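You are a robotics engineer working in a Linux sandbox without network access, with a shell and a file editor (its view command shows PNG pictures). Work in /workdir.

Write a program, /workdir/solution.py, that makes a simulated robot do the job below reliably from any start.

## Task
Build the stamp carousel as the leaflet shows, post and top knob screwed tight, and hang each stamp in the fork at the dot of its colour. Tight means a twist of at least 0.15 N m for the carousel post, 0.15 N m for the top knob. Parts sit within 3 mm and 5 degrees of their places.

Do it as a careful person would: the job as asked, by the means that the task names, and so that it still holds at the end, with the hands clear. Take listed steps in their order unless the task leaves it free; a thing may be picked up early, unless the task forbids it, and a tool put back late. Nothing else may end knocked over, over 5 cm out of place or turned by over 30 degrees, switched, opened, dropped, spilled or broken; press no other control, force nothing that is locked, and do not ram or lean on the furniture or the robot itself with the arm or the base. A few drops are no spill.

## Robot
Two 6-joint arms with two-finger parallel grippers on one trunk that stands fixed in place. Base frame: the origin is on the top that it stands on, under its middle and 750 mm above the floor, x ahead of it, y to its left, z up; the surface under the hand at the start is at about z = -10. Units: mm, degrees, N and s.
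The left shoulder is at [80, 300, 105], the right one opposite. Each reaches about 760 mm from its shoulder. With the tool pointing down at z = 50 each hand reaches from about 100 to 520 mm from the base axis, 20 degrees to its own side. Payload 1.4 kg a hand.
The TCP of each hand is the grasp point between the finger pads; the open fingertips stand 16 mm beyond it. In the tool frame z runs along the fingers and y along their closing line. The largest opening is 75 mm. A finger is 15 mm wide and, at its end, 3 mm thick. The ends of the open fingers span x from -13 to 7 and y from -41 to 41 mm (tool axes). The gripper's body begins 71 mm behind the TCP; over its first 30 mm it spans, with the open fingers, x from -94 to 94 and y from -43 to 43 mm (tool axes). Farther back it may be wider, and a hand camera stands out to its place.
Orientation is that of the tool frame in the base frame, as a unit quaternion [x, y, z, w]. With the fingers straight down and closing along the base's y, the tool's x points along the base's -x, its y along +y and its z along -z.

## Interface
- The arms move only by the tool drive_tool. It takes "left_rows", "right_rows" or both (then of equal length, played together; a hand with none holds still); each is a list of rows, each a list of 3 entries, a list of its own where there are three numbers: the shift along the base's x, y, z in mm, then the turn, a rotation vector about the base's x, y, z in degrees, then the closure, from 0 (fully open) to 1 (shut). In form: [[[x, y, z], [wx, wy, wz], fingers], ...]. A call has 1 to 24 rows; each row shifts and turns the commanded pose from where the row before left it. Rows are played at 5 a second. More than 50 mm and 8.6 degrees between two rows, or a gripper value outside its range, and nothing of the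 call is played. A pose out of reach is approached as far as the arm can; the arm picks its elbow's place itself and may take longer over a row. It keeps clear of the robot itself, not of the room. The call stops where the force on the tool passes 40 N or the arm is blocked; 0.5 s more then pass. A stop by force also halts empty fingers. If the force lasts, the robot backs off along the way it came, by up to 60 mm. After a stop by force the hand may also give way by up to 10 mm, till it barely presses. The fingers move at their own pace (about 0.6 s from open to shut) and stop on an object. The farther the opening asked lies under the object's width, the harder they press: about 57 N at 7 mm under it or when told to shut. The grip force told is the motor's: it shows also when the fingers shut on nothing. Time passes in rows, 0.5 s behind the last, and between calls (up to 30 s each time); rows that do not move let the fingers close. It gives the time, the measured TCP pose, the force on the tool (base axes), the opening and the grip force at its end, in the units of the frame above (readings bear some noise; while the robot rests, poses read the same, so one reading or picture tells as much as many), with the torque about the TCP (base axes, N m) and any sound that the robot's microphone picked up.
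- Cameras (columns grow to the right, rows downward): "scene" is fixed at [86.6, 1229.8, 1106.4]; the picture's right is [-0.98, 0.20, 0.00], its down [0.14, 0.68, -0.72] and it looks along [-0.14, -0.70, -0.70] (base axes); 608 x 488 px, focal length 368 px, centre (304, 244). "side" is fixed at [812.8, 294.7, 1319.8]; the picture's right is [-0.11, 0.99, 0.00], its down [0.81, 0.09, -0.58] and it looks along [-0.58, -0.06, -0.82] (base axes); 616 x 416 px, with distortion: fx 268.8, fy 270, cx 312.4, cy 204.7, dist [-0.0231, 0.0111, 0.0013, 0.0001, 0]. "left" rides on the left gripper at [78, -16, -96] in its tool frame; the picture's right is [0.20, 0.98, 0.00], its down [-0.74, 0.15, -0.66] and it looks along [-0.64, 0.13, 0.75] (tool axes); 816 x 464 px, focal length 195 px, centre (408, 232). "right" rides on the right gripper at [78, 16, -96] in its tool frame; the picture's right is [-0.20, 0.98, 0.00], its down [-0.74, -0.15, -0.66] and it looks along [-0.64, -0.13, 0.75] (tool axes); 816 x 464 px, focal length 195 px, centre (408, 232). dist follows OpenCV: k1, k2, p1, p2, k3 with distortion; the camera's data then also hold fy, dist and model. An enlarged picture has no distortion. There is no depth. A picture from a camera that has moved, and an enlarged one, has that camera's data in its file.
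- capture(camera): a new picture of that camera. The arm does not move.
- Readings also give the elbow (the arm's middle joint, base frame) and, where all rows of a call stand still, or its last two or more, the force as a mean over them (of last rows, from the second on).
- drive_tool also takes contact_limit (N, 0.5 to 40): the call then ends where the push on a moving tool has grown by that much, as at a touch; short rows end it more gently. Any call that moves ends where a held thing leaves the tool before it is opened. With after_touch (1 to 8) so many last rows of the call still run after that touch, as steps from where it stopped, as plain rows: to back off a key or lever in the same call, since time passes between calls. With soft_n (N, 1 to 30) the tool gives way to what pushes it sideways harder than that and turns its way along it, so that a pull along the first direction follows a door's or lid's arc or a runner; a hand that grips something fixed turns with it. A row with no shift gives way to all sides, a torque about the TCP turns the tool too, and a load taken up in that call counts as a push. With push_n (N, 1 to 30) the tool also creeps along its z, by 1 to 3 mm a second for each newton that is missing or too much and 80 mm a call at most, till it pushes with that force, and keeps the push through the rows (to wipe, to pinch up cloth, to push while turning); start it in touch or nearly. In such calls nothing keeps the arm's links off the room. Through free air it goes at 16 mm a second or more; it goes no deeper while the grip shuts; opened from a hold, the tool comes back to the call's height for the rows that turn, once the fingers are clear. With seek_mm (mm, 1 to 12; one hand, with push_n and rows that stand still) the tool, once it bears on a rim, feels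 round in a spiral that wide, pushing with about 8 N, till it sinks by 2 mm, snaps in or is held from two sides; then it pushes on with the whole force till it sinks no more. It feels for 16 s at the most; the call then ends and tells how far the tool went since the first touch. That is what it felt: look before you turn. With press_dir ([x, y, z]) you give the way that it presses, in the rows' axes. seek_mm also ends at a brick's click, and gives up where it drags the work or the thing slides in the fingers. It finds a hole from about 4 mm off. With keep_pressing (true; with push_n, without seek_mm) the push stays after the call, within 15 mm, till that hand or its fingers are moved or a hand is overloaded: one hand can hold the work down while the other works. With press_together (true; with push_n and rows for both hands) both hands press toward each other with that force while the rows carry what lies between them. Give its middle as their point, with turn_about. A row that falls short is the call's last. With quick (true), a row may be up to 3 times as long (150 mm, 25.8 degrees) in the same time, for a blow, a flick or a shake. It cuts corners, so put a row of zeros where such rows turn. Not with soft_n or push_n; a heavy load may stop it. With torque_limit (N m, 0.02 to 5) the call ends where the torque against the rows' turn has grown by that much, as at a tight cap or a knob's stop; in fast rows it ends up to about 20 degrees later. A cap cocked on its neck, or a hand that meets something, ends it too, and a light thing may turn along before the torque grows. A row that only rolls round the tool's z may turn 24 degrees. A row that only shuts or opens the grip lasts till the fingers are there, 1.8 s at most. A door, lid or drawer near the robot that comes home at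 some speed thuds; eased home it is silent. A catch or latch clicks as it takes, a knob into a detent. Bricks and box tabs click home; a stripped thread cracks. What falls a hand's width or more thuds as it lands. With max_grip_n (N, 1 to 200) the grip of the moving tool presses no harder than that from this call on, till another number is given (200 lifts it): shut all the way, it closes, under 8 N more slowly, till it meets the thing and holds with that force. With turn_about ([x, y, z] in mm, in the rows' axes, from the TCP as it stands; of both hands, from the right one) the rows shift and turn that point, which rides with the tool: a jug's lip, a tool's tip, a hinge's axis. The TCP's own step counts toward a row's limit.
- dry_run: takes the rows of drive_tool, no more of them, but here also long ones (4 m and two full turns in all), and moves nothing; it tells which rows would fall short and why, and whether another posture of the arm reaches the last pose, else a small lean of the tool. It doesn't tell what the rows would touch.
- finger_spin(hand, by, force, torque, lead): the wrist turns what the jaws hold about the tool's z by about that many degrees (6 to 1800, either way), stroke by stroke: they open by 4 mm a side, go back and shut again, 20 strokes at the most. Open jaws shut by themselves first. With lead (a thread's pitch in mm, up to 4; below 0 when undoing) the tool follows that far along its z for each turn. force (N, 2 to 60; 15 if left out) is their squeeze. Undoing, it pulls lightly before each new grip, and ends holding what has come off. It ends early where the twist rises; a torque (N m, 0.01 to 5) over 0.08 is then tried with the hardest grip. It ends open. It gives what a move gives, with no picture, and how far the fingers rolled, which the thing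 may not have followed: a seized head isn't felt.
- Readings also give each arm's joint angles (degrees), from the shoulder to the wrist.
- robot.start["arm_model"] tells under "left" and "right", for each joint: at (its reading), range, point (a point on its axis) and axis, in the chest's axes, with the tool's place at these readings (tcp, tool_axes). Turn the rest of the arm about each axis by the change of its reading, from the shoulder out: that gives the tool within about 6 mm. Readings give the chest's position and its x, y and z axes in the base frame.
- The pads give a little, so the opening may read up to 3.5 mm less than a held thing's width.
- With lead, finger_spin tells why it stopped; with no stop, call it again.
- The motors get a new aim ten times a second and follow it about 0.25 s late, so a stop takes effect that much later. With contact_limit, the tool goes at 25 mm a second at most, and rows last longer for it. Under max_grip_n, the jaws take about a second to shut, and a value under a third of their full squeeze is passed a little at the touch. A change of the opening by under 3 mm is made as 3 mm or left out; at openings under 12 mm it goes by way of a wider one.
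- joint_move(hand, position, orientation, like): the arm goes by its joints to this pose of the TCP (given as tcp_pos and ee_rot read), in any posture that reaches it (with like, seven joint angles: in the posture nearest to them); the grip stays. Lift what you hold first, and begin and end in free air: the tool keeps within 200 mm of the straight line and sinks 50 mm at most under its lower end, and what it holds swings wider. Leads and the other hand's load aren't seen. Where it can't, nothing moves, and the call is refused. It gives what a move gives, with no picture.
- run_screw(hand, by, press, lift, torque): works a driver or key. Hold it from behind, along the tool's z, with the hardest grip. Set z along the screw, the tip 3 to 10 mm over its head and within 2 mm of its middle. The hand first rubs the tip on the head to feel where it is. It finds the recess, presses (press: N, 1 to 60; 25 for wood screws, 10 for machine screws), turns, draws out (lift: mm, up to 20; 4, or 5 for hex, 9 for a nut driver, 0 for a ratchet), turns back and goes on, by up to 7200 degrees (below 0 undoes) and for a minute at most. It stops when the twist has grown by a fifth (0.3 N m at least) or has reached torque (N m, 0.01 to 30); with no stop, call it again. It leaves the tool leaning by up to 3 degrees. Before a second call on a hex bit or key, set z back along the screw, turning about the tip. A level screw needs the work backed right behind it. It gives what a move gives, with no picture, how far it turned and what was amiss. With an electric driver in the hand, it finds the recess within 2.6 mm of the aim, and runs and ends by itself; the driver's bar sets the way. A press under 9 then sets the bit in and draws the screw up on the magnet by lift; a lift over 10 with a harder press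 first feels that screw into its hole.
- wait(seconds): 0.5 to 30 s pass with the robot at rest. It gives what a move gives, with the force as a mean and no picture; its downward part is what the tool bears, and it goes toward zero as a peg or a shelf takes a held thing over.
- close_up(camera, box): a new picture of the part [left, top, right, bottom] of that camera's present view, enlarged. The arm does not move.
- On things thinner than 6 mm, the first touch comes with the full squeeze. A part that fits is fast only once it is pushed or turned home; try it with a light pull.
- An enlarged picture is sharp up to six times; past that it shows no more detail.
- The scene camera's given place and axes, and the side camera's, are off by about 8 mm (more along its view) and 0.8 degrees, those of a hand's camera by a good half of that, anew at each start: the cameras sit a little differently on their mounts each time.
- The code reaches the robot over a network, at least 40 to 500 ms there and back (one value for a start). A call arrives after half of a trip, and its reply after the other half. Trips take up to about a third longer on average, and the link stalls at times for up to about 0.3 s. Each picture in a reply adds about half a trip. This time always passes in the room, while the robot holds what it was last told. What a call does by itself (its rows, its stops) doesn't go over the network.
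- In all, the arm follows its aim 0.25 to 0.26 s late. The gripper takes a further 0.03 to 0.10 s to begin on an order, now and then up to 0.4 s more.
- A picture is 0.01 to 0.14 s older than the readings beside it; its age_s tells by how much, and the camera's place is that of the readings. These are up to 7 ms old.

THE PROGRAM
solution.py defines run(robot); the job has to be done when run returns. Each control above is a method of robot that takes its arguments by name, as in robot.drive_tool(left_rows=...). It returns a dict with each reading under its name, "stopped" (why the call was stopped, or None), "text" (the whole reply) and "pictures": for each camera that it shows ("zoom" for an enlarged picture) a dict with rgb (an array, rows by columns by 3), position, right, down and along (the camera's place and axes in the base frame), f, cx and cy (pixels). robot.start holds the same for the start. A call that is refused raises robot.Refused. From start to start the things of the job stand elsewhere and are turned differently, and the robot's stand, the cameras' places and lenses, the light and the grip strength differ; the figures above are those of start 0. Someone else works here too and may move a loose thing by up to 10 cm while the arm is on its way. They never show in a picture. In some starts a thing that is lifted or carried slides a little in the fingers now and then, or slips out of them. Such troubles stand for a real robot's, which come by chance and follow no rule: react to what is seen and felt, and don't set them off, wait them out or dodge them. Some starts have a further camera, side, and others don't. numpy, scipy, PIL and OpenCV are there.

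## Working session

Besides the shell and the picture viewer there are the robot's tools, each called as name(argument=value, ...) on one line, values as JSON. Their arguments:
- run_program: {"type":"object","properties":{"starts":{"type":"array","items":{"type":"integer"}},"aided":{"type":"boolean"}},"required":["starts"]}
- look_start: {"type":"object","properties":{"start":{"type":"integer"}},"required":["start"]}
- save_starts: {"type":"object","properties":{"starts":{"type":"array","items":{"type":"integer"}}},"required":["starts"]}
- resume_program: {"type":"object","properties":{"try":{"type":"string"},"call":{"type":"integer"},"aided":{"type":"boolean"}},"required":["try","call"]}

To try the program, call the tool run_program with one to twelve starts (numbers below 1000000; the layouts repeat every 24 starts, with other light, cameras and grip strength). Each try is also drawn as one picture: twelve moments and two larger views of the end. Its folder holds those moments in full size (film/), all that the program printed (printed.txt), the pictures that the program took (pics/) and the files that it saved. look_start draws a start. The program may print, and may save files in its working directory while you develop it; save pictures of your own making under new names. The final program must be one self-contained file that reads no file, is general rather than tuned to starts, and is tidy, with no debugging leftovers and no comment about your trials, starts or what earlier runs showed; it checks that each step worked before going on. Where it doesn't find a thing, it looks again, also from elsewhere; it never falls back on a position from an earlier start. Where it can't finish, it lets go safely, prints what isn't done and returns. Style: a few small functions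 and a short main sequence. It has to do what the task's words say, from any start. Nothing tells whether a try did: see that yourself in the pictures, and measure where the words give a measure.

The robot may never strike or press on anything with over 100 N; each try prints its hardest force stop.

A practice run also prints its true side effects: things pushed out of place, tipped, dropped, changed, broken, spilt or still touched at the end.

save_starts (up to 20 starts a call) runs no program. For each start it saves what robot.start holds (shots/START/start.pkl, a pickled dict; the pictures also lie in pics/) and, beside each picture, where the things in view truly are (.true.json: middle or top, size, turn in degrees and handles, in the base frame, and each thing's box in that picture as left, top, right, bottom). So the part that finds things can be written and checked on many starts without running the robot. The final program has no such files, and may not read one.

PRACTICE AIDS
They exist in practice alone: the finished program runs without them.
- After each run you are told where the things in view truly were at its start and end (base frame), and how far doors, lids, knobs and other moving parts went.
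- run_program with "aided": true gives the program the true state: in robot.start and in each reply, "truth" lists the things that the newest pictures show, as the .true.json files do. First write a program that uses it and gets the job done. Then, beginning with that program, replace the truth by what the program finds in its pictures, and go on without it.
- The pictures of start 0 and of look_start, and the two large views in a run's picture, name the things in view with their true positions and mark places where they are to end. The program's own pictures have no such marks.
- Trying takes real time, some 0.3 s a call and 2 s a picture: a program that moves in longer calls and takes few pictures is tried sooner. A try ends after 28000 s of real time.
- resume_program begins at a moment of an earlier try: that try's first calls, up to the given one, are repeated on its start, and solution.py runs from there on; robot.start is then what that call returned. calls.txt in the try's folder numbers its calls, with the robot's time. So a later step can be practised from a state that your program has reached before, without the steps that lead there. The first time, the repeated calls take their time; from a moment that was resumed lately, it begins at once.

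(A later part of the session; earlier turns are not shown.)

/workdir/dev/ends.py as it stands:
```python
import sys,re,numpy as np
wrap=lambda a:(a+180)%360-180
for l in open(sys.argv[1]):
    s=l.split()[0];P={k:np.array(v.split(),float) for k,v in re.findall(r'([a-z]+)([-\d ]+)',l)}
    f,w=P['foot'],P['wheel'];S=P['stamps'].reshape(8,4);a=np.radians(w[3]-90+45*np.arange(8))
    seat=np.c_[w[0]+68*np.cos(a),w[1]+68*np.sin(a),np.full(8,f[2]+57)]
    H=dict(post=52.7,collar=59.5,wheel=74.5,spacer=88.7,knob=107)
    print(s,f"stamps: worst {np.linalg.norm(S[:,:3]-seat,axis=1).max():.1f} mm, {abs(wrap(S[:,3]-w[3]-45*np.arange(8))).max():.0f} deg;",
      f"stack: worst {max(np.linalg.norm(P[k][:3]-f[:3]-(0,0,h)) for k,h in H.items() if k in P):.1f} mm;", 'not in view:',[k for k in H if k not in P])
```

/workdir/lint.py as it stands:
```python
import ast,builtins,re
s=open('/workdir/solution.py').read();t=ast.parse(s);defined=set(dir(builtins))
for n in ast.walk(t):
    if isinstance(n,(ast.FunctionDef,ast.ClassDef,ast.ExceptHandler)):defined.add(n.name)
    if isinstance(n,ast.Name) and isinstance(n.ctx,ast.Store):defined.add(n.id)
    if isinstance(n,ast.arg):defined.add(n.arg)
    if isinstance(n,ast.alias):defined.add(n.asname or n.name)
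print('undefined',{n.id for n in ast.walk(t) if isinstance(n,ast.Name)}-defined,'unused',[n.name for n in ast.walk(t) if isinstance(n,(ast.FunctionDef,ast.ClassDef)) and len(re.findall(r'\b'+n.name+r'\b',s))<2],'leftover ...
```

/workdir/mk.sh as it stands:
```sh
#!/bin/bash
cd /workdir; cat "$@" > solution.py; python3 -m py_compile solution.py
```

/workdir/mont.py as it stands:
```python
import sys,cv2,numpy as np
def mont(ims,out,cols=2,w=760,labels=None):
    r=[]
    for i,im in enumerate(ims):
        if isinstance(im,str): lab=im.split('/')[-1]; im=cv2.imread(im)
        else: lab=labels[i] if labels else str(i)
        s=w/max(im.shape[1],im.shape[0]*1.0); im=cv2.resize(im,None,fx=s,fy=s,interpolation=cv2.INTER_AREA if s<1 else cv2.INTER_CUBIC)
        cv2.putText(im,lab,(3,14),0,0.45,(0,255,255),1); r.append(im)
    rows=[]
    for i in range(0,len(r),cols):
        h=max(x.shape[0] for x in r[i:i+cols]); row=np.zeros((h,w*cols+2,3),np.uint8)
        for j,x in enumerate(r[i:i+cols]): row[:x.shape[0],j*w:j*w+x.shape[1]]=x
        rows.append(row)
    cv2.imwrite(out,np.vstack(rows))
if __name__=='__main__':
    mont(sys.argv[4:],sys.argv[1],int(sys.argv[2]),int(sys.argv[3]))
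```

```bash
cd /workdir; cp solution_058_clean.py solution.py; for s in 389 365; do grep -hE "examine orange|find_parts|FOUND" runs/057_start$s/log.txt | grep -v "#" | cut -c1-170; echo; done
```

```text
[65 74s cpu10] find_parts 18 ['post', 'collar', 'spacer', 'knob', 'red stamp', 'blue stamp', 'green stamp', 'yellow stamp', 'purple stamp', 'white stamp', 'orange stamp',
[71 87s cpu13] examine post [362.  28.  12.] off 7.0 FOUND err [ 0.  1. -0.] y0 t0 lean 0 votes []
[75 97s cpu19] examine red stamp [ 282. -385.   56.] off 6.0 FOUND err [-0. -1.  1.] y-1 t0 lean 0 votes [-0.76, -0.73]
[79 109s cpu23] examine blue stamp [ 176. -229.   56.] off 4.0 FOUND err [1. 1. 1.] y-0 t0 lean 0 votes [-0.29, -0.29]
[83 121s cpu28] examine green stamp [ 358. -412.   56.] off 6.0 FOUND err [ 1. -2.  0.] y0 t0 lean 0 votes [0.45, 0.42]
[87 131s cpu32] examine yellow stamp [ 159. -314.   56.] off 5.0 FOUND err [-1. -2. -2.] y-1 t0 lean 0 votes [-0.0, -0.44]
[91 142s cpu37] examine purple stamp [ 228. -422.   56.] off 6.0 FOUND err [ 1. -1.  2.] y0 t0 lean 0 votes [1.0, 0.59]
[95 155s cpu41] examine white stamp [ 316. -229.   56.] off 1.0 FOUND err [ 2.  1. -0.] y1 t0 lean 0 votes [-0.56, -1.0]
[99 166s cpu51] examine orange stamp [184. -28.  12.] off 442.0 no votes [0.0, 0.0]
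[104 184s cpu61] examine orange stamp [262. 175.  20.] off 659.0 no votes [0.0, 0.61]
[109 204s cpu71] examine orange stamp [ 347. -393.   20.] off 299.0 no votes [0.67, 0.0]
[127 290s cpu122] examine black stamp [ 236. -232.   56.] off 2.0 FOUND err [ 1.  1. -2.] y0 t0 lean 0 votes [0.0, 1.13]
[132 304s cpu124] examine knob [137. 175.  20.] off 7.0 FOUND err [ 0.  3. -3.] y-0 t0 lean 1 votes []
[137 316s cpu124] examine collar [179. -29.  12.] off 4.0 FOUND err [-0.  0.  1.] y0 t0 lean 0 votes []
[142 329s cpu125] examine spacer [114. 119.  12.] off 5.0 FOUND err [-1.  3.  3.] y0 t0 lean 0 votes []
[185 422s cpu127] find_parts 19 ['orange stamp']
[631 1703s cpu143] find_parts 22 ['yellow stamp', 'orange stamp']
[635 1711s cpu149] examine yellow stamp [ 159. -309.   56.] off 0.0 FOUND err [ 0. -1. -2.] y0 t0 lean 0 votes [0.0, -0.44]
[639 1722s cpu150] examine orange stamp [  49. -448.   56.] off 6.0 FOUND err [-2. -3.  1.] y0 t0 lean 0 votes [-0.0, -0.38]

[66 74s cpu11] find_parts 18 ['post', 'collar', 'spacer', 'knob', 'red stamp', 'blue stamp', 'green stamp', 'yellow stamp', 'purple stamp', 'white stamp', 'orange stamp',
[72 88s cpu14] examine post [358.  32.  12.] off 7.0 FOUND err [-0.  1.  0.] y0 t0 lean 0 votes []
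[76 98s cpu19] examine red stamp [ 283. -383.   56.] off 5.0 FOUND err [-0. -1.  0.] y-0 t0 lean 1 votes [-0.77, -0.73]
[80 108s cpu23] examine blue stamp [ 178. -228.   56.] off 5.0 FOUND err [1. 1. 2.] y-1 t0 lean 0 votes [-0.31, -0.3]
[84 121s cpu28] examine green stamp [ 353. -408.   56.] off 1.0 FOUND err [ 0. -1. -0.] y0 t0 lean 0 votes [0.45, 0.44]
[88 132s cpu33] examine yellow stamp [ 158. -313.   56.] off 4.0 FOUND err [-1.  0.  0.] y-1 t0 lean 0 votes [-0.0, -0.39]
[92 144s cpu37] examine purple stamp [ 228. -418.   56.] off 2.0 FOUND err [-0.  1.  3.] y0 t0 lean 0 votes [1.04, 0.65]
[96 156s cpu42] examine white stamp [ 313. -228.   56.] off 2.0 FOUND err [ 1.  0. -2.] y0 t0 lean 0 votes [-0.57, -1.07]
[100 166s cpu51] examine orange stamp [183. -28.  12.] off 442.0 no votes [0.0, 0.0]
[104 183s cpu60] examine orange stamp [ 343. -398.   20.] off 296.0 no votes [0.52, 0.38]
[109 202s cpu70] examine orange stamp [258. 177.  20.] off 660.0 no votes [-0.0, 0.0]
[127 291s cpu119] examine black stamp [ 238. -233.   56.] off 2.0 FOUND err [ 0.  2. -1.] y-0 t0 lean 0 votes [0.0, 1.01]
[132 309s cpu121] examine knob [138. 177.  20.] off 7.0 FOUND err [-1.  2. -0.] y-0 t0 lean 0 votes []
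[137 320s cpu122] examine collar [178. -28.  12.] off 4.0 FOUND err [-2. -0.  2.] y0 t0 lean 0 votes []
[142 332s cpu123] examine spacer [113. 122.  12.] off 7.0 FOUND err [-0.  2.  0.] y0 t0 lean 0 votes []
[185 427s cpu125] find_parts 19 ['orange stamp']
[190 440s cpu126] examine orange stamp [  58. -443.   56.] off 9.0 FOUND err [-1. -0.  2.] y1 t0 lean 0 votes [-0.0, -0.57]
[622 1679s cpu142] find_parts 22 ['yellow stamp']
[626 1687s cpu149] examine yellow stamp [ 158. -308.   56.] off 2.0 FOUND err [-0. -1. -2.] y1 t0 lean 0 votes [0.0, -0.43]
[704 1850s cpu153] find_parts 22 ['yellow stamp']
[709 1861s cpu159] examine yellow stamp [ 158. -313.   56.] off 4.0 FOUND err [-1. -0.  1.] y-1 t0 lean 0 votes [-0.0, -0.42]
```

```bash
cd /workdir; ./mk.sh src/*.py; cmp solution.py solution_058_clean.py && echo "clean build"; python3 lint.py; awk 'length>120' solution.py; cp -r src src_bak58
```

```text
clean build
undefined set() unused ['run'] leftovers []
```

run_program(starts=[390,391,392,393,395,396,397,398,399,400,401,402])

```text
start 390: the program ran to its end; ended at 2109 s after 772 calls; force stops 0; side effects: none; picture: runs/058_start390/film.png
truly, at the start (base frame, mm): carousel foot middle [381.0, -17.0, 9.0], turned 46.0 degrees; brass collar middle [431.0, 128.0, 6.0], turned 5.0 degrees; red urgent stamp middle [351.0, -245.0, 33.0], turned -94.0 degrees; blue copy stamp middle [297.0, -164.0, 33.0], turned -94.0 degrees; green paid stamp middle [429.0, -240.0, 33.0], turned 102.0 degrees; yellow draft stamp middle [237.0, -160.0, 33.0], turned -94.0 degrees; purple filed stamp middle [301.0, -277.0, 33.0], turned -173.0 degrees; white sent stamp middle [439.0, -182.0, 33.0], turned 97.0 degrees; orange void stamp middle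 [145.0, -213.0, 25.0], turned 6.0 degrees; black checked stamp middle [344.0, -172.0, 33.0], turned 120.0 degrees; stamp wheel middle [407.0, 271.0, 13.0], turned -97.0 degrees; nylon spacer middle [280.0, 276.0, 8.0], turned -153.0 degrees; carousel post middle [479.0, 154.0, 54.0], turned -97.0 degrees; top knob middle [161.0, 383.0, 8.0], turned -51.0 degrees; carousel parts board middle [379.0, 256.0, 5.0], turned -97.0 degrees; stamp board middle [324.0, -204.0, -1.0], turned -94.0 degrees
truly, at the end (base frame, mm): carousel foot middle [380.0, -17.0, 9.0], turned 45.0 degrees; brass collar middle [381.0, -17.0, 69.0], turned 93.0 degrees; red urgent stamp middle [325.0, 23.0, 66.0], turned -126.0 degrees; blue copy stamp middle [312.0, -28.0, 66.0], turned -80.0 degrees; green paid stamp middle [340.0, -71.0, 66.0], turned -35.0 degrees; yellow draft stamp middle [391.0, -84.0, 66.0], turned 9.0 degrees; purple filed stamp middle [435.0, -55.0, 66.0], turned 54.0 degrees; white sent stamp middle [447.0, -6.0, 66.0], turned 97.0 degrees; orange void stamp middle [419.0, 38.0, 66.0], turned 143.0 degrees; black checked stamp middle [370.0, 50.0, 66.0], turned -171.0 degrees; stamp wheel middle [380.0, -17.0, 84.0], turned -126.0 degrees; nylon spacer middle [380.0, -17.0, 98.0], turned 156.0 degrees; carousel post middle [380.0, -17.0, 62.0], turned -128.0 degrees; top knob middle [380.0, -17.0, 116.0], turned -53.0 degrees; carousel parts board middle [379.0, 257.0, 5.0], turned -97.0 degrees; stamp board middle [324.0, -205.0, -1.0], turned -95.0 degrees
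The post is tightened with 0.36 N m.
The knob is tightened with 0.45 N m.
The carousel is built and all stamps hang.

start 391: the program ran to its end; ended at 2053 s after 696 calls; force stops 0; side effects: none; picture: runs/058_start391/film.png
truly, at the start (base frame, mm): carousel foot middle [370.0, 164.0, 7.0], turned 63.0 degrees; brass collar middle [445.0, 259.0, 7.0], turned -120.0 degrees; white sent stamp middle [273.0, -26.0, 31.0], turned -25.0 degrees; black checked stamp middle [302.0, 61.0, 23.0], turned 124.0 degrees; stamp wheel middle [573.0, 310.0, 11.0], turned -136.0 degrees; nylon spacer middle [471.0, 500.0, -2.0], turned 70.0 degrees; carousel post middle [556.0, 173.0, 52.0], turned -136.0 degrees; top knob middle [532.0, 480.0, 14.0], turned 32.0 degrees; carousel parts board middle [542.0, 316.0, 3.0], turned -136.0 degrees; carousel leaflet middle [537.0, -37.0, 126.0], turned -139.0 degrees; stamp board middle [188.0, 41.0, -3.0], turned -139.0 degrees; network board middle [285.0, -235.0, -263.0], turned -134.0 degrees
truly, at the end (base frame, mm): carousel foot middle [370.0, 164.0, 7.0], turned 63.0 degrees; red urgent stamp middle [344.0, 228.0, 64.0], turned -158.0 degrees; blue copy stamp middle [307.0, 190.0, 64.0], turned -111.0 degrees; green paid stamp middle [307.0, 139.0, 64.0], turned -67.0 degrees; yellow draft stamp middle [345.0, 102.0, 64.0], turned -22.0 degrees; purple filed stamp middle [396.0, 103.0, 64.0], turned 23.0 degrees; white sent stamp middle [432.0, 139.0, 64.0], turned 68.0 degrees; orange void stamp middle [432.0, 192.0, 64.0], turned 112.0 degrees; black checked stamp middle [395.0, 227.0, 64.0], turned 157.0 degrees; stamp wheel middle [370.0, 165.0, 82.0], turned -157.0 degrees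; nylon spacer middle [370.0, 164.0, 96.0], turned 17.0 degrees; carousel post middle [370.0, 164.0, 60.0], turned -135.0 degrees; top knob middle [370.0, 164.0, 114.0], turned -4.0 degrees; carousel parts board middle [542.0, 315.0, 3.0], turned -136.0 degrees; carousel leaflet middle [537.0, -37.0, 126.0], turned -139.0 degrees; stamp board middle [188.0, 42.0, -3.0], turned -139.0 degrees
The post is tightened with 0.23 N m.
The knob is tightened with 0.40 N m.
The carousel is built and all stamps hang.

start 392: the program ran to its end; ended at 1804 s after 678 calls; force stops 0; side effects: none; picture: runs/058_start392/film.png
truly, at the start (base frame, mm): carousel foot middle [319.0, 211.0, 6.0], turned 168.0 degrees; brass collar middle [357.0, 369.0, 5.0], turned -133.0 degrees; red urgent stamp middle [154.0, -22.0, 30.0], turned -48.0 degrees; blue copy stamp middle [202.0, 151.0, 22.0], turned 128.0 degrees; green paid stamp middle [213.0, -60.0, 30.0], turned -133.0 degrees; yellow draft stamp middle [132.0, 118.0, 30.0], turned -133.0 degrees; purple filed stamp middle [125.0, 22.0, 30.0], turned -133.0 degrees; white sent stamp middle [297.0, 66.0, 22.0], turned -89.0 degrees; orange void stamp middle [-21.0, 129.0, 22.0], turned -21.0 degrees; black checked stamp middle [197.0, 11.0, 30.0], turned 63.0 degrees; stamp wheel middle [520.0, 353.0, 9.0], turned -133.0 degrees; nylon spacer middle [439.0, 479.0, 4.0], turned 13.0 degrees; carousel post middle [510.0, 215.0, 50.0], turned -133.0 degrees; top knob middle [397.0, 525.0, 4.0], turned -160.0 degrees; carousel parts board middle [488.0, 357.0, 1.0], turned -133.0 degrees; carousel leaflet middle [514.0, -16.0, 124.0], turned -130.0 degrees
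truly, at the end (base frame, mm): carousel foot middle [319.0, 211.0, 6.0], turned 166.0 degrees; brass collar middle [319.0, 211.0, 65.0], turned -172.0 degrees; red urgent stamp middle [287.0, 270.0, 63.0], turned -152.0 degrees; blue copy stamp middle [254.0, 230.0, 63.0], turned -107.0 degrees; green paid stamp middle [259.0, 179.0, 63.0], turned -62.0 degrees; yellow draft stamp middle [300.0, 146.0, 63.0], turned -16.0 degrees; purple filed stamp middle [351.0, 151.0, 63.0], turned 28.0 degrees; white sent stamp middle [383.0, 191.0, 63.0], turned 73.0 degrees; orange void stamp middle [378.0, 243.0, 63.0], turned 118.0 degrees; black checked stamp middle [338.0, 275.0, 63.0], turned 162.0 degrees; stamp wheel middle [319.0, 211.0, 80.0], turned -152.0 degrees; nylon spacer middle [319.0, 210.0, 94.0], turned -40.0 degrees; carousel post middle [319.0, 211.0, 58.0], turned -135.0 degrees; top knob middle [319.0, 211.0, 113.0], turned 153.0 degrees; carousel parts board middle [488.0, 357.0, 1.0], turned -133.0 degrees; carousel leaflet middle [514.0, -16.0, 124.0], turned -130.0 degrees
truly, parts that move: desktop drawer slides from 0 (shut) to 200 (open) mm: 200 at the start, 200 to 200 on the way, 200 at the end
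The post is tightened with 0.27 N m.
The knob is tightened with 0.62 N m.
The carousel is built and all stamps hang.

start 393: the program ran to its end; ended at 2049 s after 776 calls; force stops 0; side effects: none; picture: runs/058_start393/film.png
truly, at the start (base frame, mm): carousel foot middle [393.0, 160.0, 4.0], turned -148.0 degrees; brass collar middle [506.0, 178.0, -4.0], turned 87.0 degrees; red urgent stamp middle [204.0, -50.0, 28.0], turned 143.0 degrees; blue copy stamp middle [301.0, 112.0, 20.0], turned 152.0 degrees; green paid stamp middle [271.0, -105.0, 28.0], turned 58.0 degrees; yellow draft stamp middle [222.0, 97.0, 28.0], turned -141.0 degrees; purple filed stamp middle [183.0, 12.0, 28.0], turned 26.0 degrees; white sent stamp middle [337.0, 61.0, 20.0], turned 120.0 degrees; orange void stamp middle [54.0, 145.0, 20.0], turned 4.0 degrees; black checked stamp middle [250.0, 38.0, 28.0], turned -176.0 degrees; stamp wheel middle [653.0, 278.0, 8.0], turned -138.0 degrees; nylon spacer middle [548.0, 497.0, -5.0], turned 13.0 degrees; carousel post middle [574.0, 121.0, -1.0], turned 48.0 degrees; top knob middle [596.0, 417.0, 11.0], turned -136.0 degrees; carousel parts board middle [622.0, 285.0, 0.0], turned -138.0 degrees; stamp board middle [250.0, 4.0, -6.0], turned -141.0 degrees
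truly, at the end (base frame, mm): carousel foot middle [392.0, 160.0, 4.0], turned -148.0 degrees; red urgent stamp middle [359.0, 219.0, 61.0], turned -149.0 degrees; blue copy stamp middle [327.0, 178.0, 61.0], turned -105.0 degrees; green paid stamp middle [333.0, 127.0, 61.0], turned -60.0 degrees; yellow draft stamp middle [374.0, 95.0, 61.0], turned -16.0 degrees; purple filed stamp middle [425.0, 101.0, 61.0], turned 29.0 degrees; white sent stamp middle [457.0, 141.0, 61.0], turned 74.0 degrees; orange void stamp middle [451.0, 192.0, 61.0], turned 119.0 degrees; black checked stamp middle [411.0, 225.0, 61.0], turned 164.0 degrees; stamp wheel middle [392.0, 159.0, 79.0], turned -150.0 degrees; nylon spacer middle [392.0, 160.0, 93.0], turned -50.0 degrees; carousel post middle [392.0, 160.0, 57.0], turned 132.0 degrees; top knob middle [392.0, 160.0, 111.0], turned 163.0 degrees; stamp board middle [250.0, 4.0, -6.0], turned -141.0 degrees; carousel leaflet middle [596.0, -87.0, 123.0], turned -141.0 degrees; carousel parts board middle [622.0, 286.0, 0.0], turned -137.0 degrees
The post is tightened with 0.23 N m.
Setback with the spacer: missed the spacer
The knob is tightened with 0.47 N m.
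The carousel is built and all stamps hang.

start 395: the program ran to its end; ended at 2232 s after 714 calls; force stops 0; side effects: none; picture: runs/058_start395/film.png
truly, at the start (base frame, mm): carousel foot middle [369.0, 111.0, 4.0], turned 88.0 degrees; brass collar middle [515.0, 137.0, 4.0], turned 25.0 degrees; red urgent stamp middle [161.0, -73.0, 28.0], turned 130.0 degrees; blue copy stamp middle [221.0, 51.0, 28.0], turned 107.0 degrees; green paid stamp middle [216.0, -103.0, 28.0], turned -141.0 degrees; yellow draft stamp middle [163.0, 85.0, 28.0], turned -141.0 degrees; purple filed stamp middle [120.0, -29.0, 28.0], turned 94.0 degrees; white sent stamp middle [256.0, -63.0, 28.0], turned -14.0 degrees; orange void stamp middle [31.0, 127.0, 20.0], turned -17.0 degrees; black checked stamp middle [238.0, -9.0, 28.0], turned -141.0 degrees; stamp wheel middle [581.0, 258.0, 8.0], turned -141.0 degrees; nylon spacer middle [499.0, 491.0, -5.0], turned 52.0 degrees; carousel post middle [566.0, 53.0, -1.0], turned 130.0 degrees; top knob middle [498.0, 376.0, 11.0], turned 102.0 degrees; carousel parts board middle [551.0, 267.0, 0.0], turned -141.0 degrees; carousel leaflet middle [546.0, -98.0, 123.0], turned -142.0 degrees
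truly, at the end (base frame, mm): carousel foot middle [369.0, 112.0, 4.0], turned 86.0 degrees; brass collar middle [369.0, 112.0, 64.0], turned 11.0 degrees; red urgent stamp middle [348.0, 178.0, 62.0], turned -161.0 degrees; blue copy stamp middle [308.0, 143.0, 62.0], turned -118.0 degrees; green paid stamp middle [304.0, 92.0, 62.0], turned -72.0 degrees; yellow draft stamp middle [337.0, 51.0, 62.0], turned -27.0 degrees; purple filed stamp middle [389.0, 48.0, 62.0], turned 18.0 degrees; white sent stamp middle [429.0, 82.0, 62.0], turned 63.0 degrees; orange void stamp middle [433.0, 133.0, 62.0], turned 107.0 degrees; black checked stamp middle [400.0, 173.0, 62.0], turned 152.0 degrees; stamp wheel middle [369.0, 112.0, 79.0], turned -162.0 degrees; nylon spacer middle [369.0, 112.0, 93.0], turned -6.0 degrees; carousel post middle [369.0, 112.0, 57.0], turned 7.0 degrees; top knob middle [369.0, 112.0, 112.0], turned 54.0 degrees; carousel leaflet middle [548.0, -102.0, 123.0], turned -142.0 degrees; carousel parts board middle [551.0, 267.0, 0.0], turned -141.0 degrees
The post is tightened with 0.32 N m.
The knob is tightened with 0.49 N m.
The carousel is built and all stamps hang.

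start 396: the program ran to its end; ended at 2442 s after 936 calls; force stops 0; side effects: none; picture: runs/058_start396/film.png
truly, at the start (base frame, mm): carousel foot middle [373.0, 113.0, 8.0], turned -59.0 degrees; brass collar middle [418.0, 327.0, 7.0], turned -147.0 degrees; red urgent stamp middle [174.0, -28.0, 32.0], turned -141.0 degrees; blue copy stamp middle [224.0, 86.0, 32.0], turned 26.0 degrees; green paid stamp middle [212.0, -74.0, 32.0], turned -141.0 degrees; yellow draft stamp middle [157.0, 113.0, 32.0], turned -141.0 degrees; purple filed stamp middle [136.0, 18.0, 32.0], turned -141.0 degrees; white sent stamp middle [338.0, 14.0, 5.0], turned 144.0 degrees; orange void stamp middle [-4.0, 96.0, 24.0], turned 158.0 degrees; black checked stamp middle [210.0, 15.0, 32.0], turned 53.0 degrees; stamp wheel middle [572.0, 270.0, 11.0], turned -147.0 degrees; nylon spacer middle [498.0, 380.0, 6.0], turned -147.0 degrees; carousel post middle [528.0, 139.0, 52.0], turned -147.0 degrees; top knob middle [449.0, 462.0, 6.0], turned 171.0 degrees; carousel parts board middle [542.0, 282.0, 3.0], turned -147.0 degrees; carousel leaflet middle [539.0, -63.0, 126.0], turned -141.0 degrees
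truly, at the end (base frame, mm): carousel foot middle [426.0, 78.0, 8.0], turned -57.0 degrees; red urgent stamp middle [454.0, 142.0, 65.0], turned 155.0 degrees; blue copy stamp middle [402.0, 142.0, 65.0], turned -160.0 degrees; green paid stamp middle [364.0, 106.0, 65.0], turned -112.0 degrees; yellow draft stamp middle [363.0, 54.0, 65.0], turned -68.0 degrees; purple filed stamp middle [398.0, 16.0, 65.0], turned -23.0 degrees; white sent stamp middle [451.0, 16.0, 65.0], turned 20.0 degrees; orange void stamp middle [487.0, 50.0, 65.0], turned 66.0 degrees; black checked stamp middle [489.0, 103.0, 65.0], turned 110.0 degrees; stamp wheel middle [426.0, 78.0, 82.0], turned 156.0 degrees; nylon spacer middle [426.0, 78.0, 97.0], turned 163.0 degrees; carousel post middle [426.0, 78.0, 61.0], turned -147.0 degrees; top knob middle [426.0, 78.0, 115.0], turned 156.0 degrees; carousel parts board middle [542.0, 282.0, 3.0], turned -147.0 degrees; carousel leaflet middle [540.0, -64.0, 126.0], turned -141.0 degrees; stamp board middle [184.0, 19.0, -2.0], turned -141.0 degrees
Setback with the post: the carousel is not where it was
The post is tightened with 0.32 N m.
The knob is tightened with 0.59 N m.
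Setback with the white stamp: the white stamp does not sit right
The carousel is built and all stamps hang.

start 397: the program ran to its end; ended at 2181 s after 764 calls; force stops 0; side effects: none; picture: runs/058_start397/film.png
truly, at the start (base frame, mm): carousel foot middle [400.0, 151.0, 8.0], turned -143.0 degrees; brass collar middle [503.0, 214.0, 8.0], turned 38.0 degrees; red urgent stamp middle [211.0, -51.0, 32.0], turned -138.0 degrees; blue copy stamp middle [227.0, 44.0, 32.0], turned -138.0 degrees; green paid stamp middle [233.0, -127.0, 32.0], turned 119.0 degrees; yellow draft stamp middle [272.0, 116.0, 24.0], turned 123.0 degrees; purple filed stamp middle [171.0, -7.0, 32.0], turned -138.0 degrees; white sent stamp middle [369.0, -5.0, 5.0], turned -71.0 degrees; orange void stamp middle [130.0, 38.0, 32.0], turned -138.0 degrees; black checked stamp middle [309.0, 70.0, 24.0], turned -155.0 degrees; stamp wheel middle [595.0, 285.0, 12.0], turned -138.0 degrees; nylon spacer middle [481.0, 363.0, 7.0], turned -138.0 degrees; carousel post middle [547.0, 114.0, 7.0], turned 20.0 degrees; top knob middle [465.0, 448.0, 7.0], turned -134.0 degrees; carousel parts board middle [564.0, 293.0, 4.0], turned -138.0 degrees; stamp board middle [219.0, -4.0, -2.0], turned -138.0 degrees
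truly, at the end (base frame, mm): carousel foot middle [399.0, 151.0, 8.0], turned -144.0 degrees; brass collar middle [399.0, 151.0, 68.0], turned 25.0 degrees; red urgent stamp middle [378.0, 216.0, 65.0], turned -163.0 degrees; blue copy stamp middle [338.0, 182.0, 65.0], turned -116.0 degrees; green paid stamp middle [334.0, 131.0, 65.0], turned -72.0 degrees; yellow draft stamp middle [368.0, 91.0, 65.0], turned -28.0 degrees; purple filed stamp middle [419.0, 86.0, 65.0], turned 17.0 degrees; white sent stamp middle [459.0, 120.0, 65.0], turned 63.0 degrees; orange void stamp middle [463.0, 172.0, 65.0], turned 108.0 degrees; black checked stamp middle [429.0, 211.0, 65.0], turned 152.0 degrees; stamp wheel middle [399.0, 151.0, 83.0], turned -162.0 degrees; nylon spacer middle [398.0, 151.0, 97.0], turned 176.0 degrees; carousel post middle [399.0, 151.0, 61.0], turned -162.0 degrees; top knob middle [399.0, 151.0, 115.0], turned 178.0 degrees; stamp board middle [219.0, -4.0, -2.0], turned -138.0 degrees; carousel parts board middle [564.0, 293.0, 4.0], turned -138.0 degrees
The post is tightened with 0.30 N m.
The knob is tightened with 0.60 N m.
The carousel is built and all stamps hang.

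start 398: the program ran to its end; ended at 2455 s after 803 calls; force stops 0; side effects: none; picture: runs/058_start398/film.png
truly, at the start (base frame, mm): carousel foot middle [352.0, 97.0, 7.0], turned -43.0 degrees; brass collar middle [493.0, 240.0, 7.0], turned -44.0 degrees; red urgent stamp middle [214.0, -61.0, 31.0], turned 61.0 degrees; blue copy stamp middle [240.0, 22.0, 31.0], turned -180.0 degrees; green paid stamp middle [275.0, -97.0, 31.0], turned -133.0 degrees; yellow draft stamp middle [195.0, 82.0, 31.0], turned -133.0 degrees; purple filed stamp middle [176.0, -28.0, 31.0], turned 81.0 degrees; white sent stamp middle [419.0, -12.0, 23.0], turned -122.0 degrees; orange void stamp middle [73.0, 98.0, 23.0], turned 104.0 degrees; black checked stamp middle [297.0, -6.0, 31.0], turned 92.0 degrees; stamp wheel middle [585.0, 313.0, 11.0], turned -133.0 degrees; nylon spacer middle [482.0, 516.0, -2.0], turned -87.0 degrees; carousel post middle [550.0, 92.0, 2.0], turned -89.0 degrees; top knob middle [520.0, 472.0, 14.0], turned 114.0 degrees; carousel parts board middle [553.0, 318.0, 3.0], turned -133.0 degrees; stamp board middle [235.0, -8.0, -3.0], turned -133.0 degrees
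truly, at the end (base frame, mm): carousel foot middle [350.0, 95.0, 7.0], turned -46.0 degrees; brass collar middle [350.0, 95.0, 67.0], turned -60.0 degrees; red urgent stamp middle [342.0, 162.0, 65.0], turned -173.0 degrees; blue copy stamp middle [296.0, 138.0, 65.0], turned -128.0 degrees; green paid stamp middle [282.0, 88.0, 65.0], turned -83.0 degrees; yellow draft stamp middle [307.0, 42.0, 65.0], turned -38.0 degrees; purple filed stamp middle [359.0, 29.0, 65.0], turned 7.0 degrees; white sent stamp middle [403.0, 54.0, 65.0], turned 52.0 degrees; orange void stamp middle [417.0, 104.0, 65.0], turned 97.0 degrees; black checked stamp middle [391.0, 149.0, 65.0], turned 142.0 degrees; stamp wheel middle [350.0, 96.0, 82.0], turned -173.0 degrees; nylon spacer middle [350.0, 96.0, 96.0], turned -138.0 degrees; carousel post middle [350.0, 95.0, 60.0], turned -62.0 degrees; top knob middle [350.0, 95.0, 115.0], turned 58.0 degrees; stamp board middle [235.0, -8.0, -3.0], turned -133.0 degrees; carousel parts board middle [553.0, 318.0, 3.0], turned -133.0 degrees
The post is tightened with 0.22 N m.
The knob is tightened with 0.48 N m.
The carousel is built and all stamps hang.

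start 399: the program ran to its end; ended at 2008 s after 718 calls; force stops 0; side effects: none; picture: runs/058_start399/film.png
truly, at the start (base frame, mm): carousel foot middle [350.0, 141.0, 13.0], turned -53.0 degrees; brass collar middle [351.0, 288.0, 5.0], turned -83.0 degrees; orange void stamp middle [5.0, 139.0, 29.0], turned 179.0 degrees; stamp wheel middle [567.0, 346.0, 17.0], turned -132.0 degrees; nylon spacer middle [513.0, 498.0, 12.0], turned -19.0 degrees; carousel post middle [501.0, 180.0, 11.0], turned -179.0 degrees; top knob middle [476.0, 459.0, 20.0], turned -92.0 degrees; carousel parts board middle [536.0, 350.0, 9.0], turned -132.0 degrees; carousel leaflet middle [513.0, -27.0, 132.0], turned -139.0 degrees; stamp board middle [165.0, 56.0, 3.0], turned -139.0 degrees; network board middle [273.0, -228.0, -257.0], turned -135.0 degrees
truly, at the end (base frame, mm): carousel foot middle [350.0, 142.0, 13.0], turned -54.0 degrees; brass collar middle [351.0, 142.0, 73.0], turned -119.0 degrees; red urgent stamp middle [345.0, 209.0, 71.0], turned -175.0 degrees; blue copy stamp middle [300.0, 186.0, 71.0], turned -132.0 degrees; green paid stamp middle [283.0, 136.0, 71.0], turned -86.0 degrees; yellow draft stamp middle [306.0, 90.0, 71.0], turned -41.0 degrees; purple filed stamp middle [356.0, 75.0, 71.0], turned 5.0 degrees; white sent stamp middle [402.0, 97.0, 71.0], turned 50.0 degrees; orange void stamp middle [417.0, 147.0, 71.0], turned 95.0 degrees; black checked stamp middle [393.0, 193.0, 71.0], turned 140.0 degrees; stamp wheel middle [350.0, 142.0, 88.0], turned -176.0 degrees; nylon spacer middle [350.0, 142.0, 102.0], turned -67.0 degrees; carousel post middle [350.0, 142.0, 66.0], turned 78.0 degrees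; top knob middle [350.0, 142.0, 121.0], turned -145.0 degrees; carousel parts board middle [536.0, 350.0, 9.0], turned -132.0 degrees; carousel leaflet middle [513.0, -27.0, 132.0], turned -139.0 degrees
The post is tightened with 0.22 N m.
The knob is tightened with 0.39 N m.
The carousel is built and all stamps hang.

start 400: the program ran to its end; ended at 1862 s after 709 calls; force stops 0; side effects: none; picture: runs/058_start400/film.png
truly, at the start (base frame, mm): carousel foot middle [378.0, 122.0, 5.0], turned -134.0 degrees; brass collar middle [416.0, 262.0, 5.0], turned 111.0 degrees; red urgent stamp middle [168.0, -48.0, 29.0], turned -140.0 degrees; blue copy stamp middle [203.0, 62.0, 29.0], turned 0.0 degrees; green paid stamp middle [206.0, -94.0, 29.0], turned -140.0 degrees; yellow draft stamp middle [149.0, 93.0, 29.0], turned -140.0 degrees; purple filed stamp middle [130.0, -2.0, 29.0], turned -140.0 degrees; white sent stamp middle [265.0, -78.0, 29.0], turned 123.0 degrees; orange void stamp middle [-7.0, 154.0, 21.0], turned -15.0 degrees; black checked stamp middle [303.0, 31.0, 21.0], turned -47.0 degrees; stamp wheel middle [564.0, 275.0, 9.0], turned -140.0 degrees; nylon spacer middle [495.0, 421.0, 4.0], turned 59.0 degrees; carousel post middle [536.0, 139.0, 50.0], turned -140.0 degrees; top knob middle [456.0, 494.0, 4.0], turned 150.0 degrees; carousel parts board middle [534.0, 283.0, 1.0], turned -140.0 degrees; carousel leaflet middle [480.0, -106.0, 124.0], turned -144.0 degrees
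truly, at the end (base frame, mm): carousel foot middle [378.0, 123.0, 5.0], turned -135.0 degrees; brass collar middle [378.0, 123.0, 65.0], turned 79.0 degrees; red urgent stamp middle [366.0, 189.0, 62.0], turned -171.0 degrees; blue copy stamp middle [322.0, 163.0, 62.0], turned -127.0 degrees; green paid stamp middle [311.0, 112.0, 62.0], turned -79.0 degrees; yellow draft stamp middle [339.0, 67.0, 62.0], turned -36.0 degrees; purple filed stamp middle [389.0, 56.0, 62.0], turned 10.0 degrees; white sent stamp middle [432.0, 84.0, 62.0], turned 55.0 degrees; orange void stamp middle [444.0, 134.0, 62.0], turned 99.0 degrees; black checked stamp middle [416.0, 177.0, 62.0], turned 144.0 degrees; stamp wheel middle [378.0, 123.0, 80.0], turned -170.0 degrees; nylon spacer middle [377.0, 123.0, 94.0], turned 10.0 degrees; carousel post middle [378.0, 123.0, 58.0], turned -156.0 degrees; top knob middle [378.0, 123.0, 112.0], turned 87.0 degrees; carousel parts board middle [534.0, 284.0, 1.0], turned -140.0 degrees; carousel leaflet middle [480.0, -106.0, 124.0], turned -144.0 degrees
The post is tightened with 0.32 N m.
The knob is tightened with 0.53 N m.
The carousel is built and all stamps hang.

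start 401: the program ran to its end; ended at 1879 s after 663 calls; force stops 0; side effects: none; picture: runs/058_start401/film.png
truly, at the start (base frame, mm): carousel foot middle [328.0, 163.0, 7.0], turned 36.0 degrees; brass collar middle [515.0, 188.0, 7.0], turned 63.0 degrees; red urgent stamp middle [211.0, -55.0, 31.0], turned -137.0 degrees; blue copy stamp middle [208.0, 28.0, 31.0], turned 38.0 degrees; green paid stamp middle [252.0, -99.0, 31.0], turned -137.0 degrees; yellow draft stamp middle [185.0, 85.0, 31.0], turned -137.0 degrees; purple filed stamp middle [151.0, -9.0, 31.0], turned 150.0 degrees; white sent stamp middle [339.0, 12.0, 23.0], turned -122.0 degrees; orange void stamp middle [107.0, 28.0, 31.0], turned 143.0 degrees; black checked stamp middle [289.0, -37.0, 31.0], turned 82.0 degrees; stamp wheel middle [586.0, 298.0, 11.0], turned -136.0 degrees; nylon spacer middle [502.0, 393.0, 6.0], turned -144.0 degrees; carousel post middle [528.0, 106.0, 2.0], turned 54.0 degrees; top knob middle [479.0, 532.0, 6.0], turned 132.0 degrees; carousel parts board middle [555.0, 304.0, 3.0], turned -136.0 degrees; stamp board middle [219.0, -7.0, -3.0], turned -137.0 degrees
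truly, at the end (base frame, mm): carousel foot middle [328.0, 164.0, 7.0], turned 35.0 degrees; brass collar middle [328.0, 164.0, 67.0], turned 39.0 degrees; red urgent stamp middle [310.0, 230.0, 64.0], turned -167.0 degrees; blue copy stamp middle [270.0, 198.0, 64.0], turned -122.0 degrees; green paid stamp middle [262.0, 147.0, 64.0], turned -75.0 degrees; yellow draft stamp middle [293.0, 106.0, 64.0], turned -30.0 degrees; purple filed stamp middle [344.0, 98.0, 64.0], turned 14.0 degrees; white sent stamp middle [387.0, 130.0, 64.0], turned 59.0 degrees; orange void stamp middle [392.0, 181.0, 64.0], turned 104.0 degrees; black checked stamp middle [361.0, 222.0, 64.0], turned 147.0 degrees; stamp wheel middle [327.0, 164.0, 82.0], turned -165.0 degrees; nylon spacer middle [327.0, 164.0, 96.0], turned 171.0 degrees; carousel post middle [328.0, 164.0, 60.0], turned -152.0 degrees; top knob middle [328.0, 164.0, 114.0], turned 69.0 degrees; carousel parts board middle [555.0, 304.0, 3.0], turned -136.0 degrees; stamp board middle [219.0, -7.0, -3.0], turned -137.0 degrees
The post is tightened with 0.29 N m.
The knob is tightened with 0.69 N m.
The carousel is built and all stamps hang.

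start 402: the program ran to its end; ended at 2291 s after 808 calls; force stops 0; side effects: none; picture: runs/058_start402/film.png
truly, at the start (base frame, mm): carousel foot middle [398.0, 145.0, 8.0], turned -131.0 degrees; brass collar middle [422.0, 338.0, 7.0], turned -135.0 degrees; red urgent stamp middle [218.0, -42.0, 32.0], turned -135.0 degrees; blue copy stamp middle [229.0, 54.0, 32.0], turned -135.0 degrees; green paid stamp middle [228.0, -125.0, 28.0], turned 25.0 degrees; yellow draft stamp middle [279.0, 113.0, 24.0], turned -132.0 degrees; purple filed stamp middle [175.0, 0.0, 32.0], turned -135.0 degrees; white sent stamp middle [396.0, -9.0, 24.0], turned -65.0 degrees; orange void stamp middle [80.0, 27.0, 29.0], turned -116.0 degrees; black checked stamp middle [344.0, 51.0, 24.0], turned 140.0 degrees; stamp wheel middle [584.0, 315.0, 11.0], turned -135.0 degrees; carousel post middle [568.0, 178.0, 52.0], turned -135.0 degrees; top knob middle [410.0, 546.0, 6.0], turned -3.0 degrees; carousel parts board middle [553.0, 320.0, 3.0], turned -135.0 degrees; stamp board middle [224.0, 6.0, -2.0], turned -135.0 degrees; carousel leaflet middle [617.0, -8.0, 126.0], turned -135.0 degrees
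truly, at the end (base frame, mm): carousel foot middle [398.0, 145.0, 8.0], turned -131.0 degrees; red urgent stamp middle [384.0, 213.0, 65.0], turned -168.0 degrees; blue copy stamp middle [341.0, 183.0, 65.0], turned -124.0 degrees; green paid stamp middle [332.0, 132.0, 65.0], turned -76.0 degrees; yellow draft stamp middle [361.0, 89.0, 65.0], turned -33.0 degrees; purple filed stamp middle [411.0, 80.0, 65.0], turned 12.0 degrees; white sent stamp middle [453.0, 108.0, 65.0], turned 59.0 degrees; orange void stamp middle [463.0, 159.0, 65.0], turned 103.0 degrees; black checked stamp middle [435.0, 203.0, 65.0], turned 145.0 degrees; stamp wheel middle [398.0, 145.0, 82.0], turned -168.0 degrees; nylon spacer middle [398.0, 145.0, 96.0], turned -130.0 degrees; carousel post middle [398.0, 145.0, 60.0], turned -150.0 degrees; top knob middle [398.0, 145.0, 115.0], turned -94.0 degrees; carousel parts board middle [553.0, 320.0, 3.0], turned -135.0 degrees; stamp board middle [224.0, 6.0, -2.0], turned -135.0 degrees; network board middle [340.0, -276.0, -262.0], turned -136.0 degrees
The post is tightened with 0.26 N m.
Setback with the spacer: the spacer is not where it was
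The knob is tightened with 0.56 N m.
The carousel is built and all stamps hang.
```

```bash
cd /workdir; cat > /tmp/e58.txt <<'EOF'
390 foot 380 -17 9 collar 381 -17 69 stamps 325 23 66 -126 312 -28 66 -80 340 -71 66 -35 391 -84 66 9 435 -55 66 54 447 -6 66 97 419 38 66 143 370 50 66 -171 wheel 380 -17 84 -126 spacer 380 -17 98 post 380 -17 62 knob 380 -17 116
391 foot 370 164 7 stamps 344 228 64 -158 307 190 64 -111 307 139 64 -67 345 102 64 -22 396 103 64 23 432 139 64 68 432 192 64 112 395 227 64 157 wheel 370 165 82 -157 spacer 370 164 96 post 370 164 60 knob 370 164 114
392 foot 319 211 6 collar 319 211 65 stamps 287 270 63 -152 254 230 63 -107 259 179 63 -62 300 146 63 -16 351 151 63 28 383 191 63 73 378 243 63 118 338 275 63 162 wheel 319 211 80 -152 spacer 319 210 94 post 319 211 58 knob 319 211 113
393 foot 392 160 4 stamps 359 219 61 -149 327 178 61 -105 333 127 61 -60 374 95 61 -16 425 101 61 29 457 141 61 74 451 192 61 119 411 225 61 164 wheel 392 159 79 -150 spacer 392 160 93 post 392 160 57 knob 392 160 111
395 foot 369 112 4 collar 369 112 64 stamps 348 178 62 -161 308 143 62 -118 304 92 62 -72 337 51 62 -27 389 48 62 18 429 82 62 63 433 133 62 107 400 173 62 152 wheel 369 112 79 -162 spacer 369 112 93 post 369 112 57 knob 369 112 112
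396 foot 426 78 8 stamps 454 142 65 155 402 142 65 -160 364 106 65 -112 363 54 65 -68 398 16 65 -23 451 16 65 20 487 50 65 66 489 103 65 110 wheel 426 78 82 156 spacer 426 78 97 post 426 78 61 knob 426 78 115
397 foot 399 151 8 collar 399 151 68 stamps 378 216 65 -163 338 182 65 -116 334 131 65 -72 368 91 65 -28 419 86 65 17 459 120 65 63 463 172 65 108 429 211 65 152 wheel 399 151 83 -162 spacer 398 151 97 post 399 151 61 knob 399 151 115
398 foot 350 95 7 collar 350 95 67 stamps 342 162 65 -173 296 138 65 -128 282 88 65 -83 307 42 65 -38 359 29 65 7 403 54 65 52 417 104 65 97 391 149 65 142 wheel 350 96 82 -173 spacer 350 96 96 post 350 95 60 knob 350 95 115
399 foot 350 142 13 collar 351 142 73 stamps 345 209 71 -175 300 186 71 -132 283 136 71 -86 306 90 71 -41 356 75 71 5 402 97 71 50 417 147 71 95 393 193 71 140 wheel 350 142 88 -176 spacer 350 142 102 post 350 142 66 knob 350 142 121
400 foot 378 123 5 collar 378 123 65 stamps 366 189 62 -171 322 163 62 -127 311 112 62 -79 339 67 62 -36 389 56 62 10 432 84 62 55 444 134 62 99 416 177 62 144 wheel 378 123 80 -170 spacer 377 123 94 post 378 123 58 knob 378 123 112
401 foot 328 164 7 collar 328 164 67 stamps 310 230 64 -167 270 198 64 -122 262 147 64 -75 293 106 64 -30 344 98 64 14 387 130 64 59 392 181 64 104 361 222 64 147 wheel 327 164 82 -165 spacer 327 164 96 post 328 164 60 knob 328 164 114
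402 foot 398 145 8 stamps 384 213 65 -168 341 183 65 -124 332 132 65 -76 361 89 65 -33 411 80 65 12 453 108 65 59 463 159 65 103 435 203 65 145 wheel 398 145 82 -168 spacer 398 145 96 post 398 145 60 knob 398 145 115
EOF
python3 dev/ends.py /tmp/e58.txt; cat pv.py; for s in 393 396 402; do echo == $s; ls runs/058_start$s/pics | grep -E "_(left|right)\.png" | tr '\n' ' '; echo; done; head -5 runs/058_start396/calls.txt | cut -c1-200
```

```text
390 stamps: worst 2.0 mm, 2 deg; stack: worst 1.1 mm; not in view: []
391 stamps: worst 1.2 mm, 1 deg; stack: worst 1.1 mm; not in view: ['collar']
392 stamps: worst 1.4 mm, 1 deg; stack: worst 1.2 mm; not in view: []
393 stamps: worst 2.0 mm, 1 deg; stack: worst 1.1 mm; not in view: ['collar']
395 stamps: worst 1.7 mm, 1 deg; stack: worst 1.0 mm; not in view: []
396 stamps: worst 1.9 mm, 2 deg; stack: worst 0.5 mm; not in view: ['collar']
397 stamps: worst 1.1 mm, 1 deg; stack: worst 1.0 mm; not in view: []
398 stamps: worst 1.8 mm, 0 deg; stack: worst 1.1 mm; not in view: []
399 stamps: worst 1.9 mm, 1 deg; stack: worst 1.1 mm; not in view: []
400 stamps: worst 2.0 mm, 2 deg; stack: worst 1.0 mm; not in view: []
401 stamps: worst 1.9 mm, 3 deg; stack: worst 1.1 mm; not in view: []
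402 stamps: worst 2.0 mm, 2 deg; stack: worst 0.7 mm; not in view: ['collar']
"""pv.py cols width RUN:a-b[,c-d] ... -> /tmp/m.png from the program's own pictures"""
import sys,glob,os,cv2,numpy as np
from mont import mont
ims,labs=[],[]
for spec in sys.argv[3:]:
    run,rs=spec.split(':');P={int(os.path.basename(p).split('_')[0]):p for p in glob.glob(f'/workdir/runs/{run}/pics/*.png')}
    for r in rs.split(','):
        a,b=(list(map(int,r.split('-')))*2)[:2]
        for k in sorted(P):
            if a<=k<=b: ims.append((255*(cv2.imread(P[k])/255)**.7).astype(np.uint8));labs.append(f"{run.split('start')[1]}:{k}")
mont(ims,'/tmp/m.png',int(sys.argv[1]),int(sys.argv[2]),labs);print(len(ims))
== 393
000_left.png 000_right.png 004_left.png 010_left.png 014_left.png 018_left.png 020_left.png 024_left.png 028_left.png 032_left.png 036_left.png 330_left.png 343_left.png 345_left.png 347_left.png 349_left.png 352_left.png 354_left.png 356_left.png 358_left.png 360_left.png 362_left.png 364_left.png 366_left.png 368_left.png 370_left.png 372_left.png 374_left.png 377_left.png 
== 396
000_left.png 000_right.png 004_left.png 010_left.png 014_left.png 019_left.png 021_left.png 025_left.png 029_left.png 033_left.png 037_left.png 165_left.png 169_left.png 183_left.png 185_left.png 187_left.png 189_left.png 192_left.png 194_left.png 196_left.png 198_left.png 201_left.png 204_left.png 206_left.png 208_left.png 210_left.png 212_left.png 215_left.png 217_left.png 219_left.png 870_left.png 
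== 402
000_left.png 000_right.png 004_left.png 010_left.png 014_left.png 018_left.png 021_left.png 025_left.png 030_left.png 034_left.png 039_left.png 327_left.png 341_left.png 343_left.png 345_left.png 347_left.png 349_left.png 351_left.png 353_left.png 355_left.png 358_left.png 360_left.png 362_left.png 364_left.png 366_left.png 368_left.png 370_left.png 372_left.png 374_left.png 
1 1.1 s wait
2 1.9 s joint_move
3 4.1 s drive_tool
4 4.2 s capture
5 4.3 s close_up
```

View /workdir/runs/058_start396/film.png

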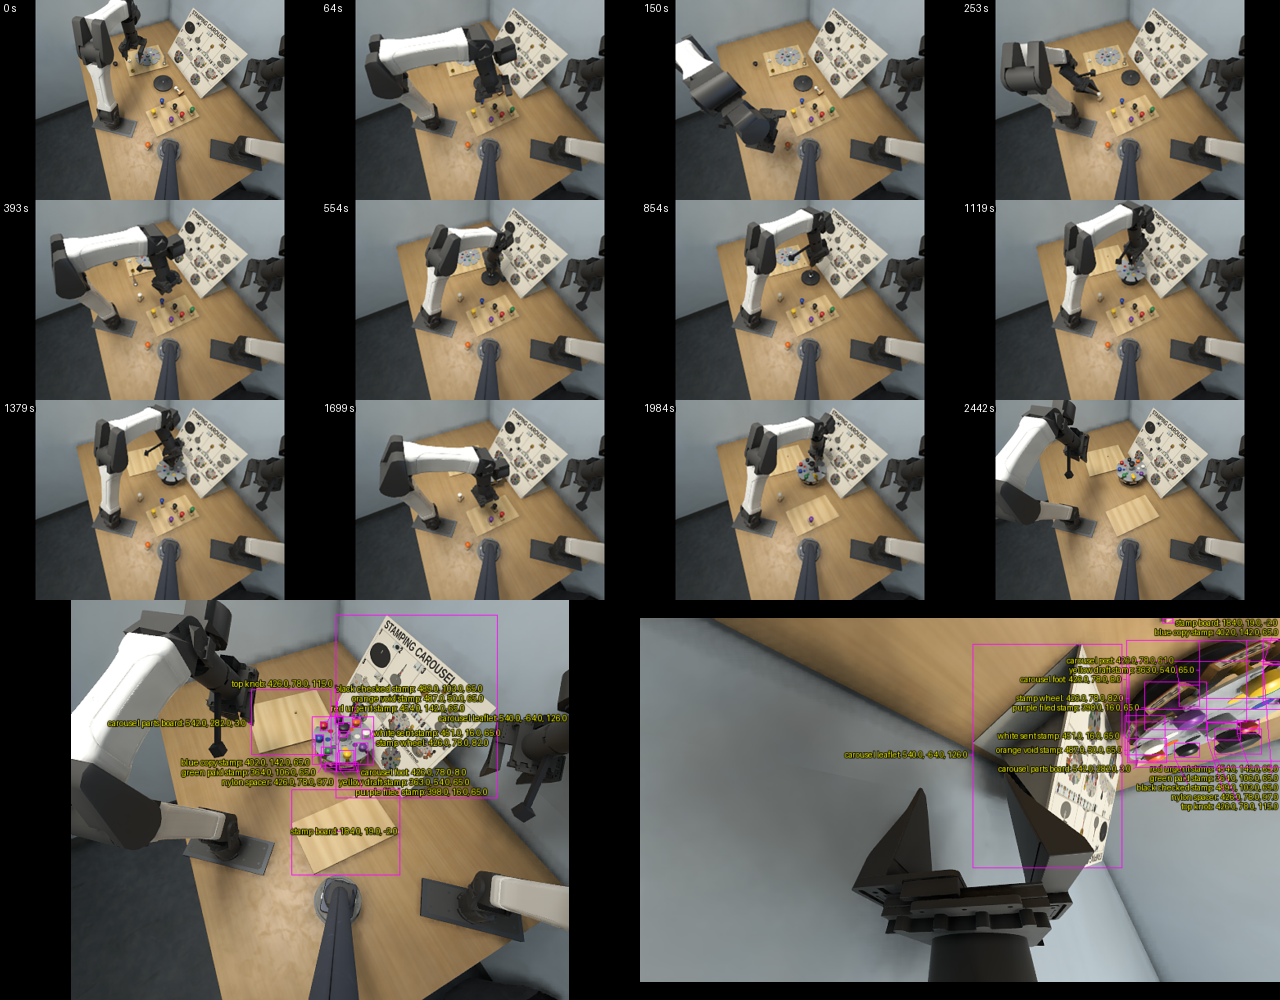

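```bash
cd /workdir; python3 pv.py 5 380 058_start396:37,128-169; cp /tmp/m.png /tmp/m1.png; python3 pv.py 5 380 058_start393:316-345 058_start402:318-341; cp /tmp/m.png /tmp/m2.png; python3 pv.py 5 380 058_start396:856-884; cp /tmp/m.png /tmp/m3.png
```

```text
11
22
15
```

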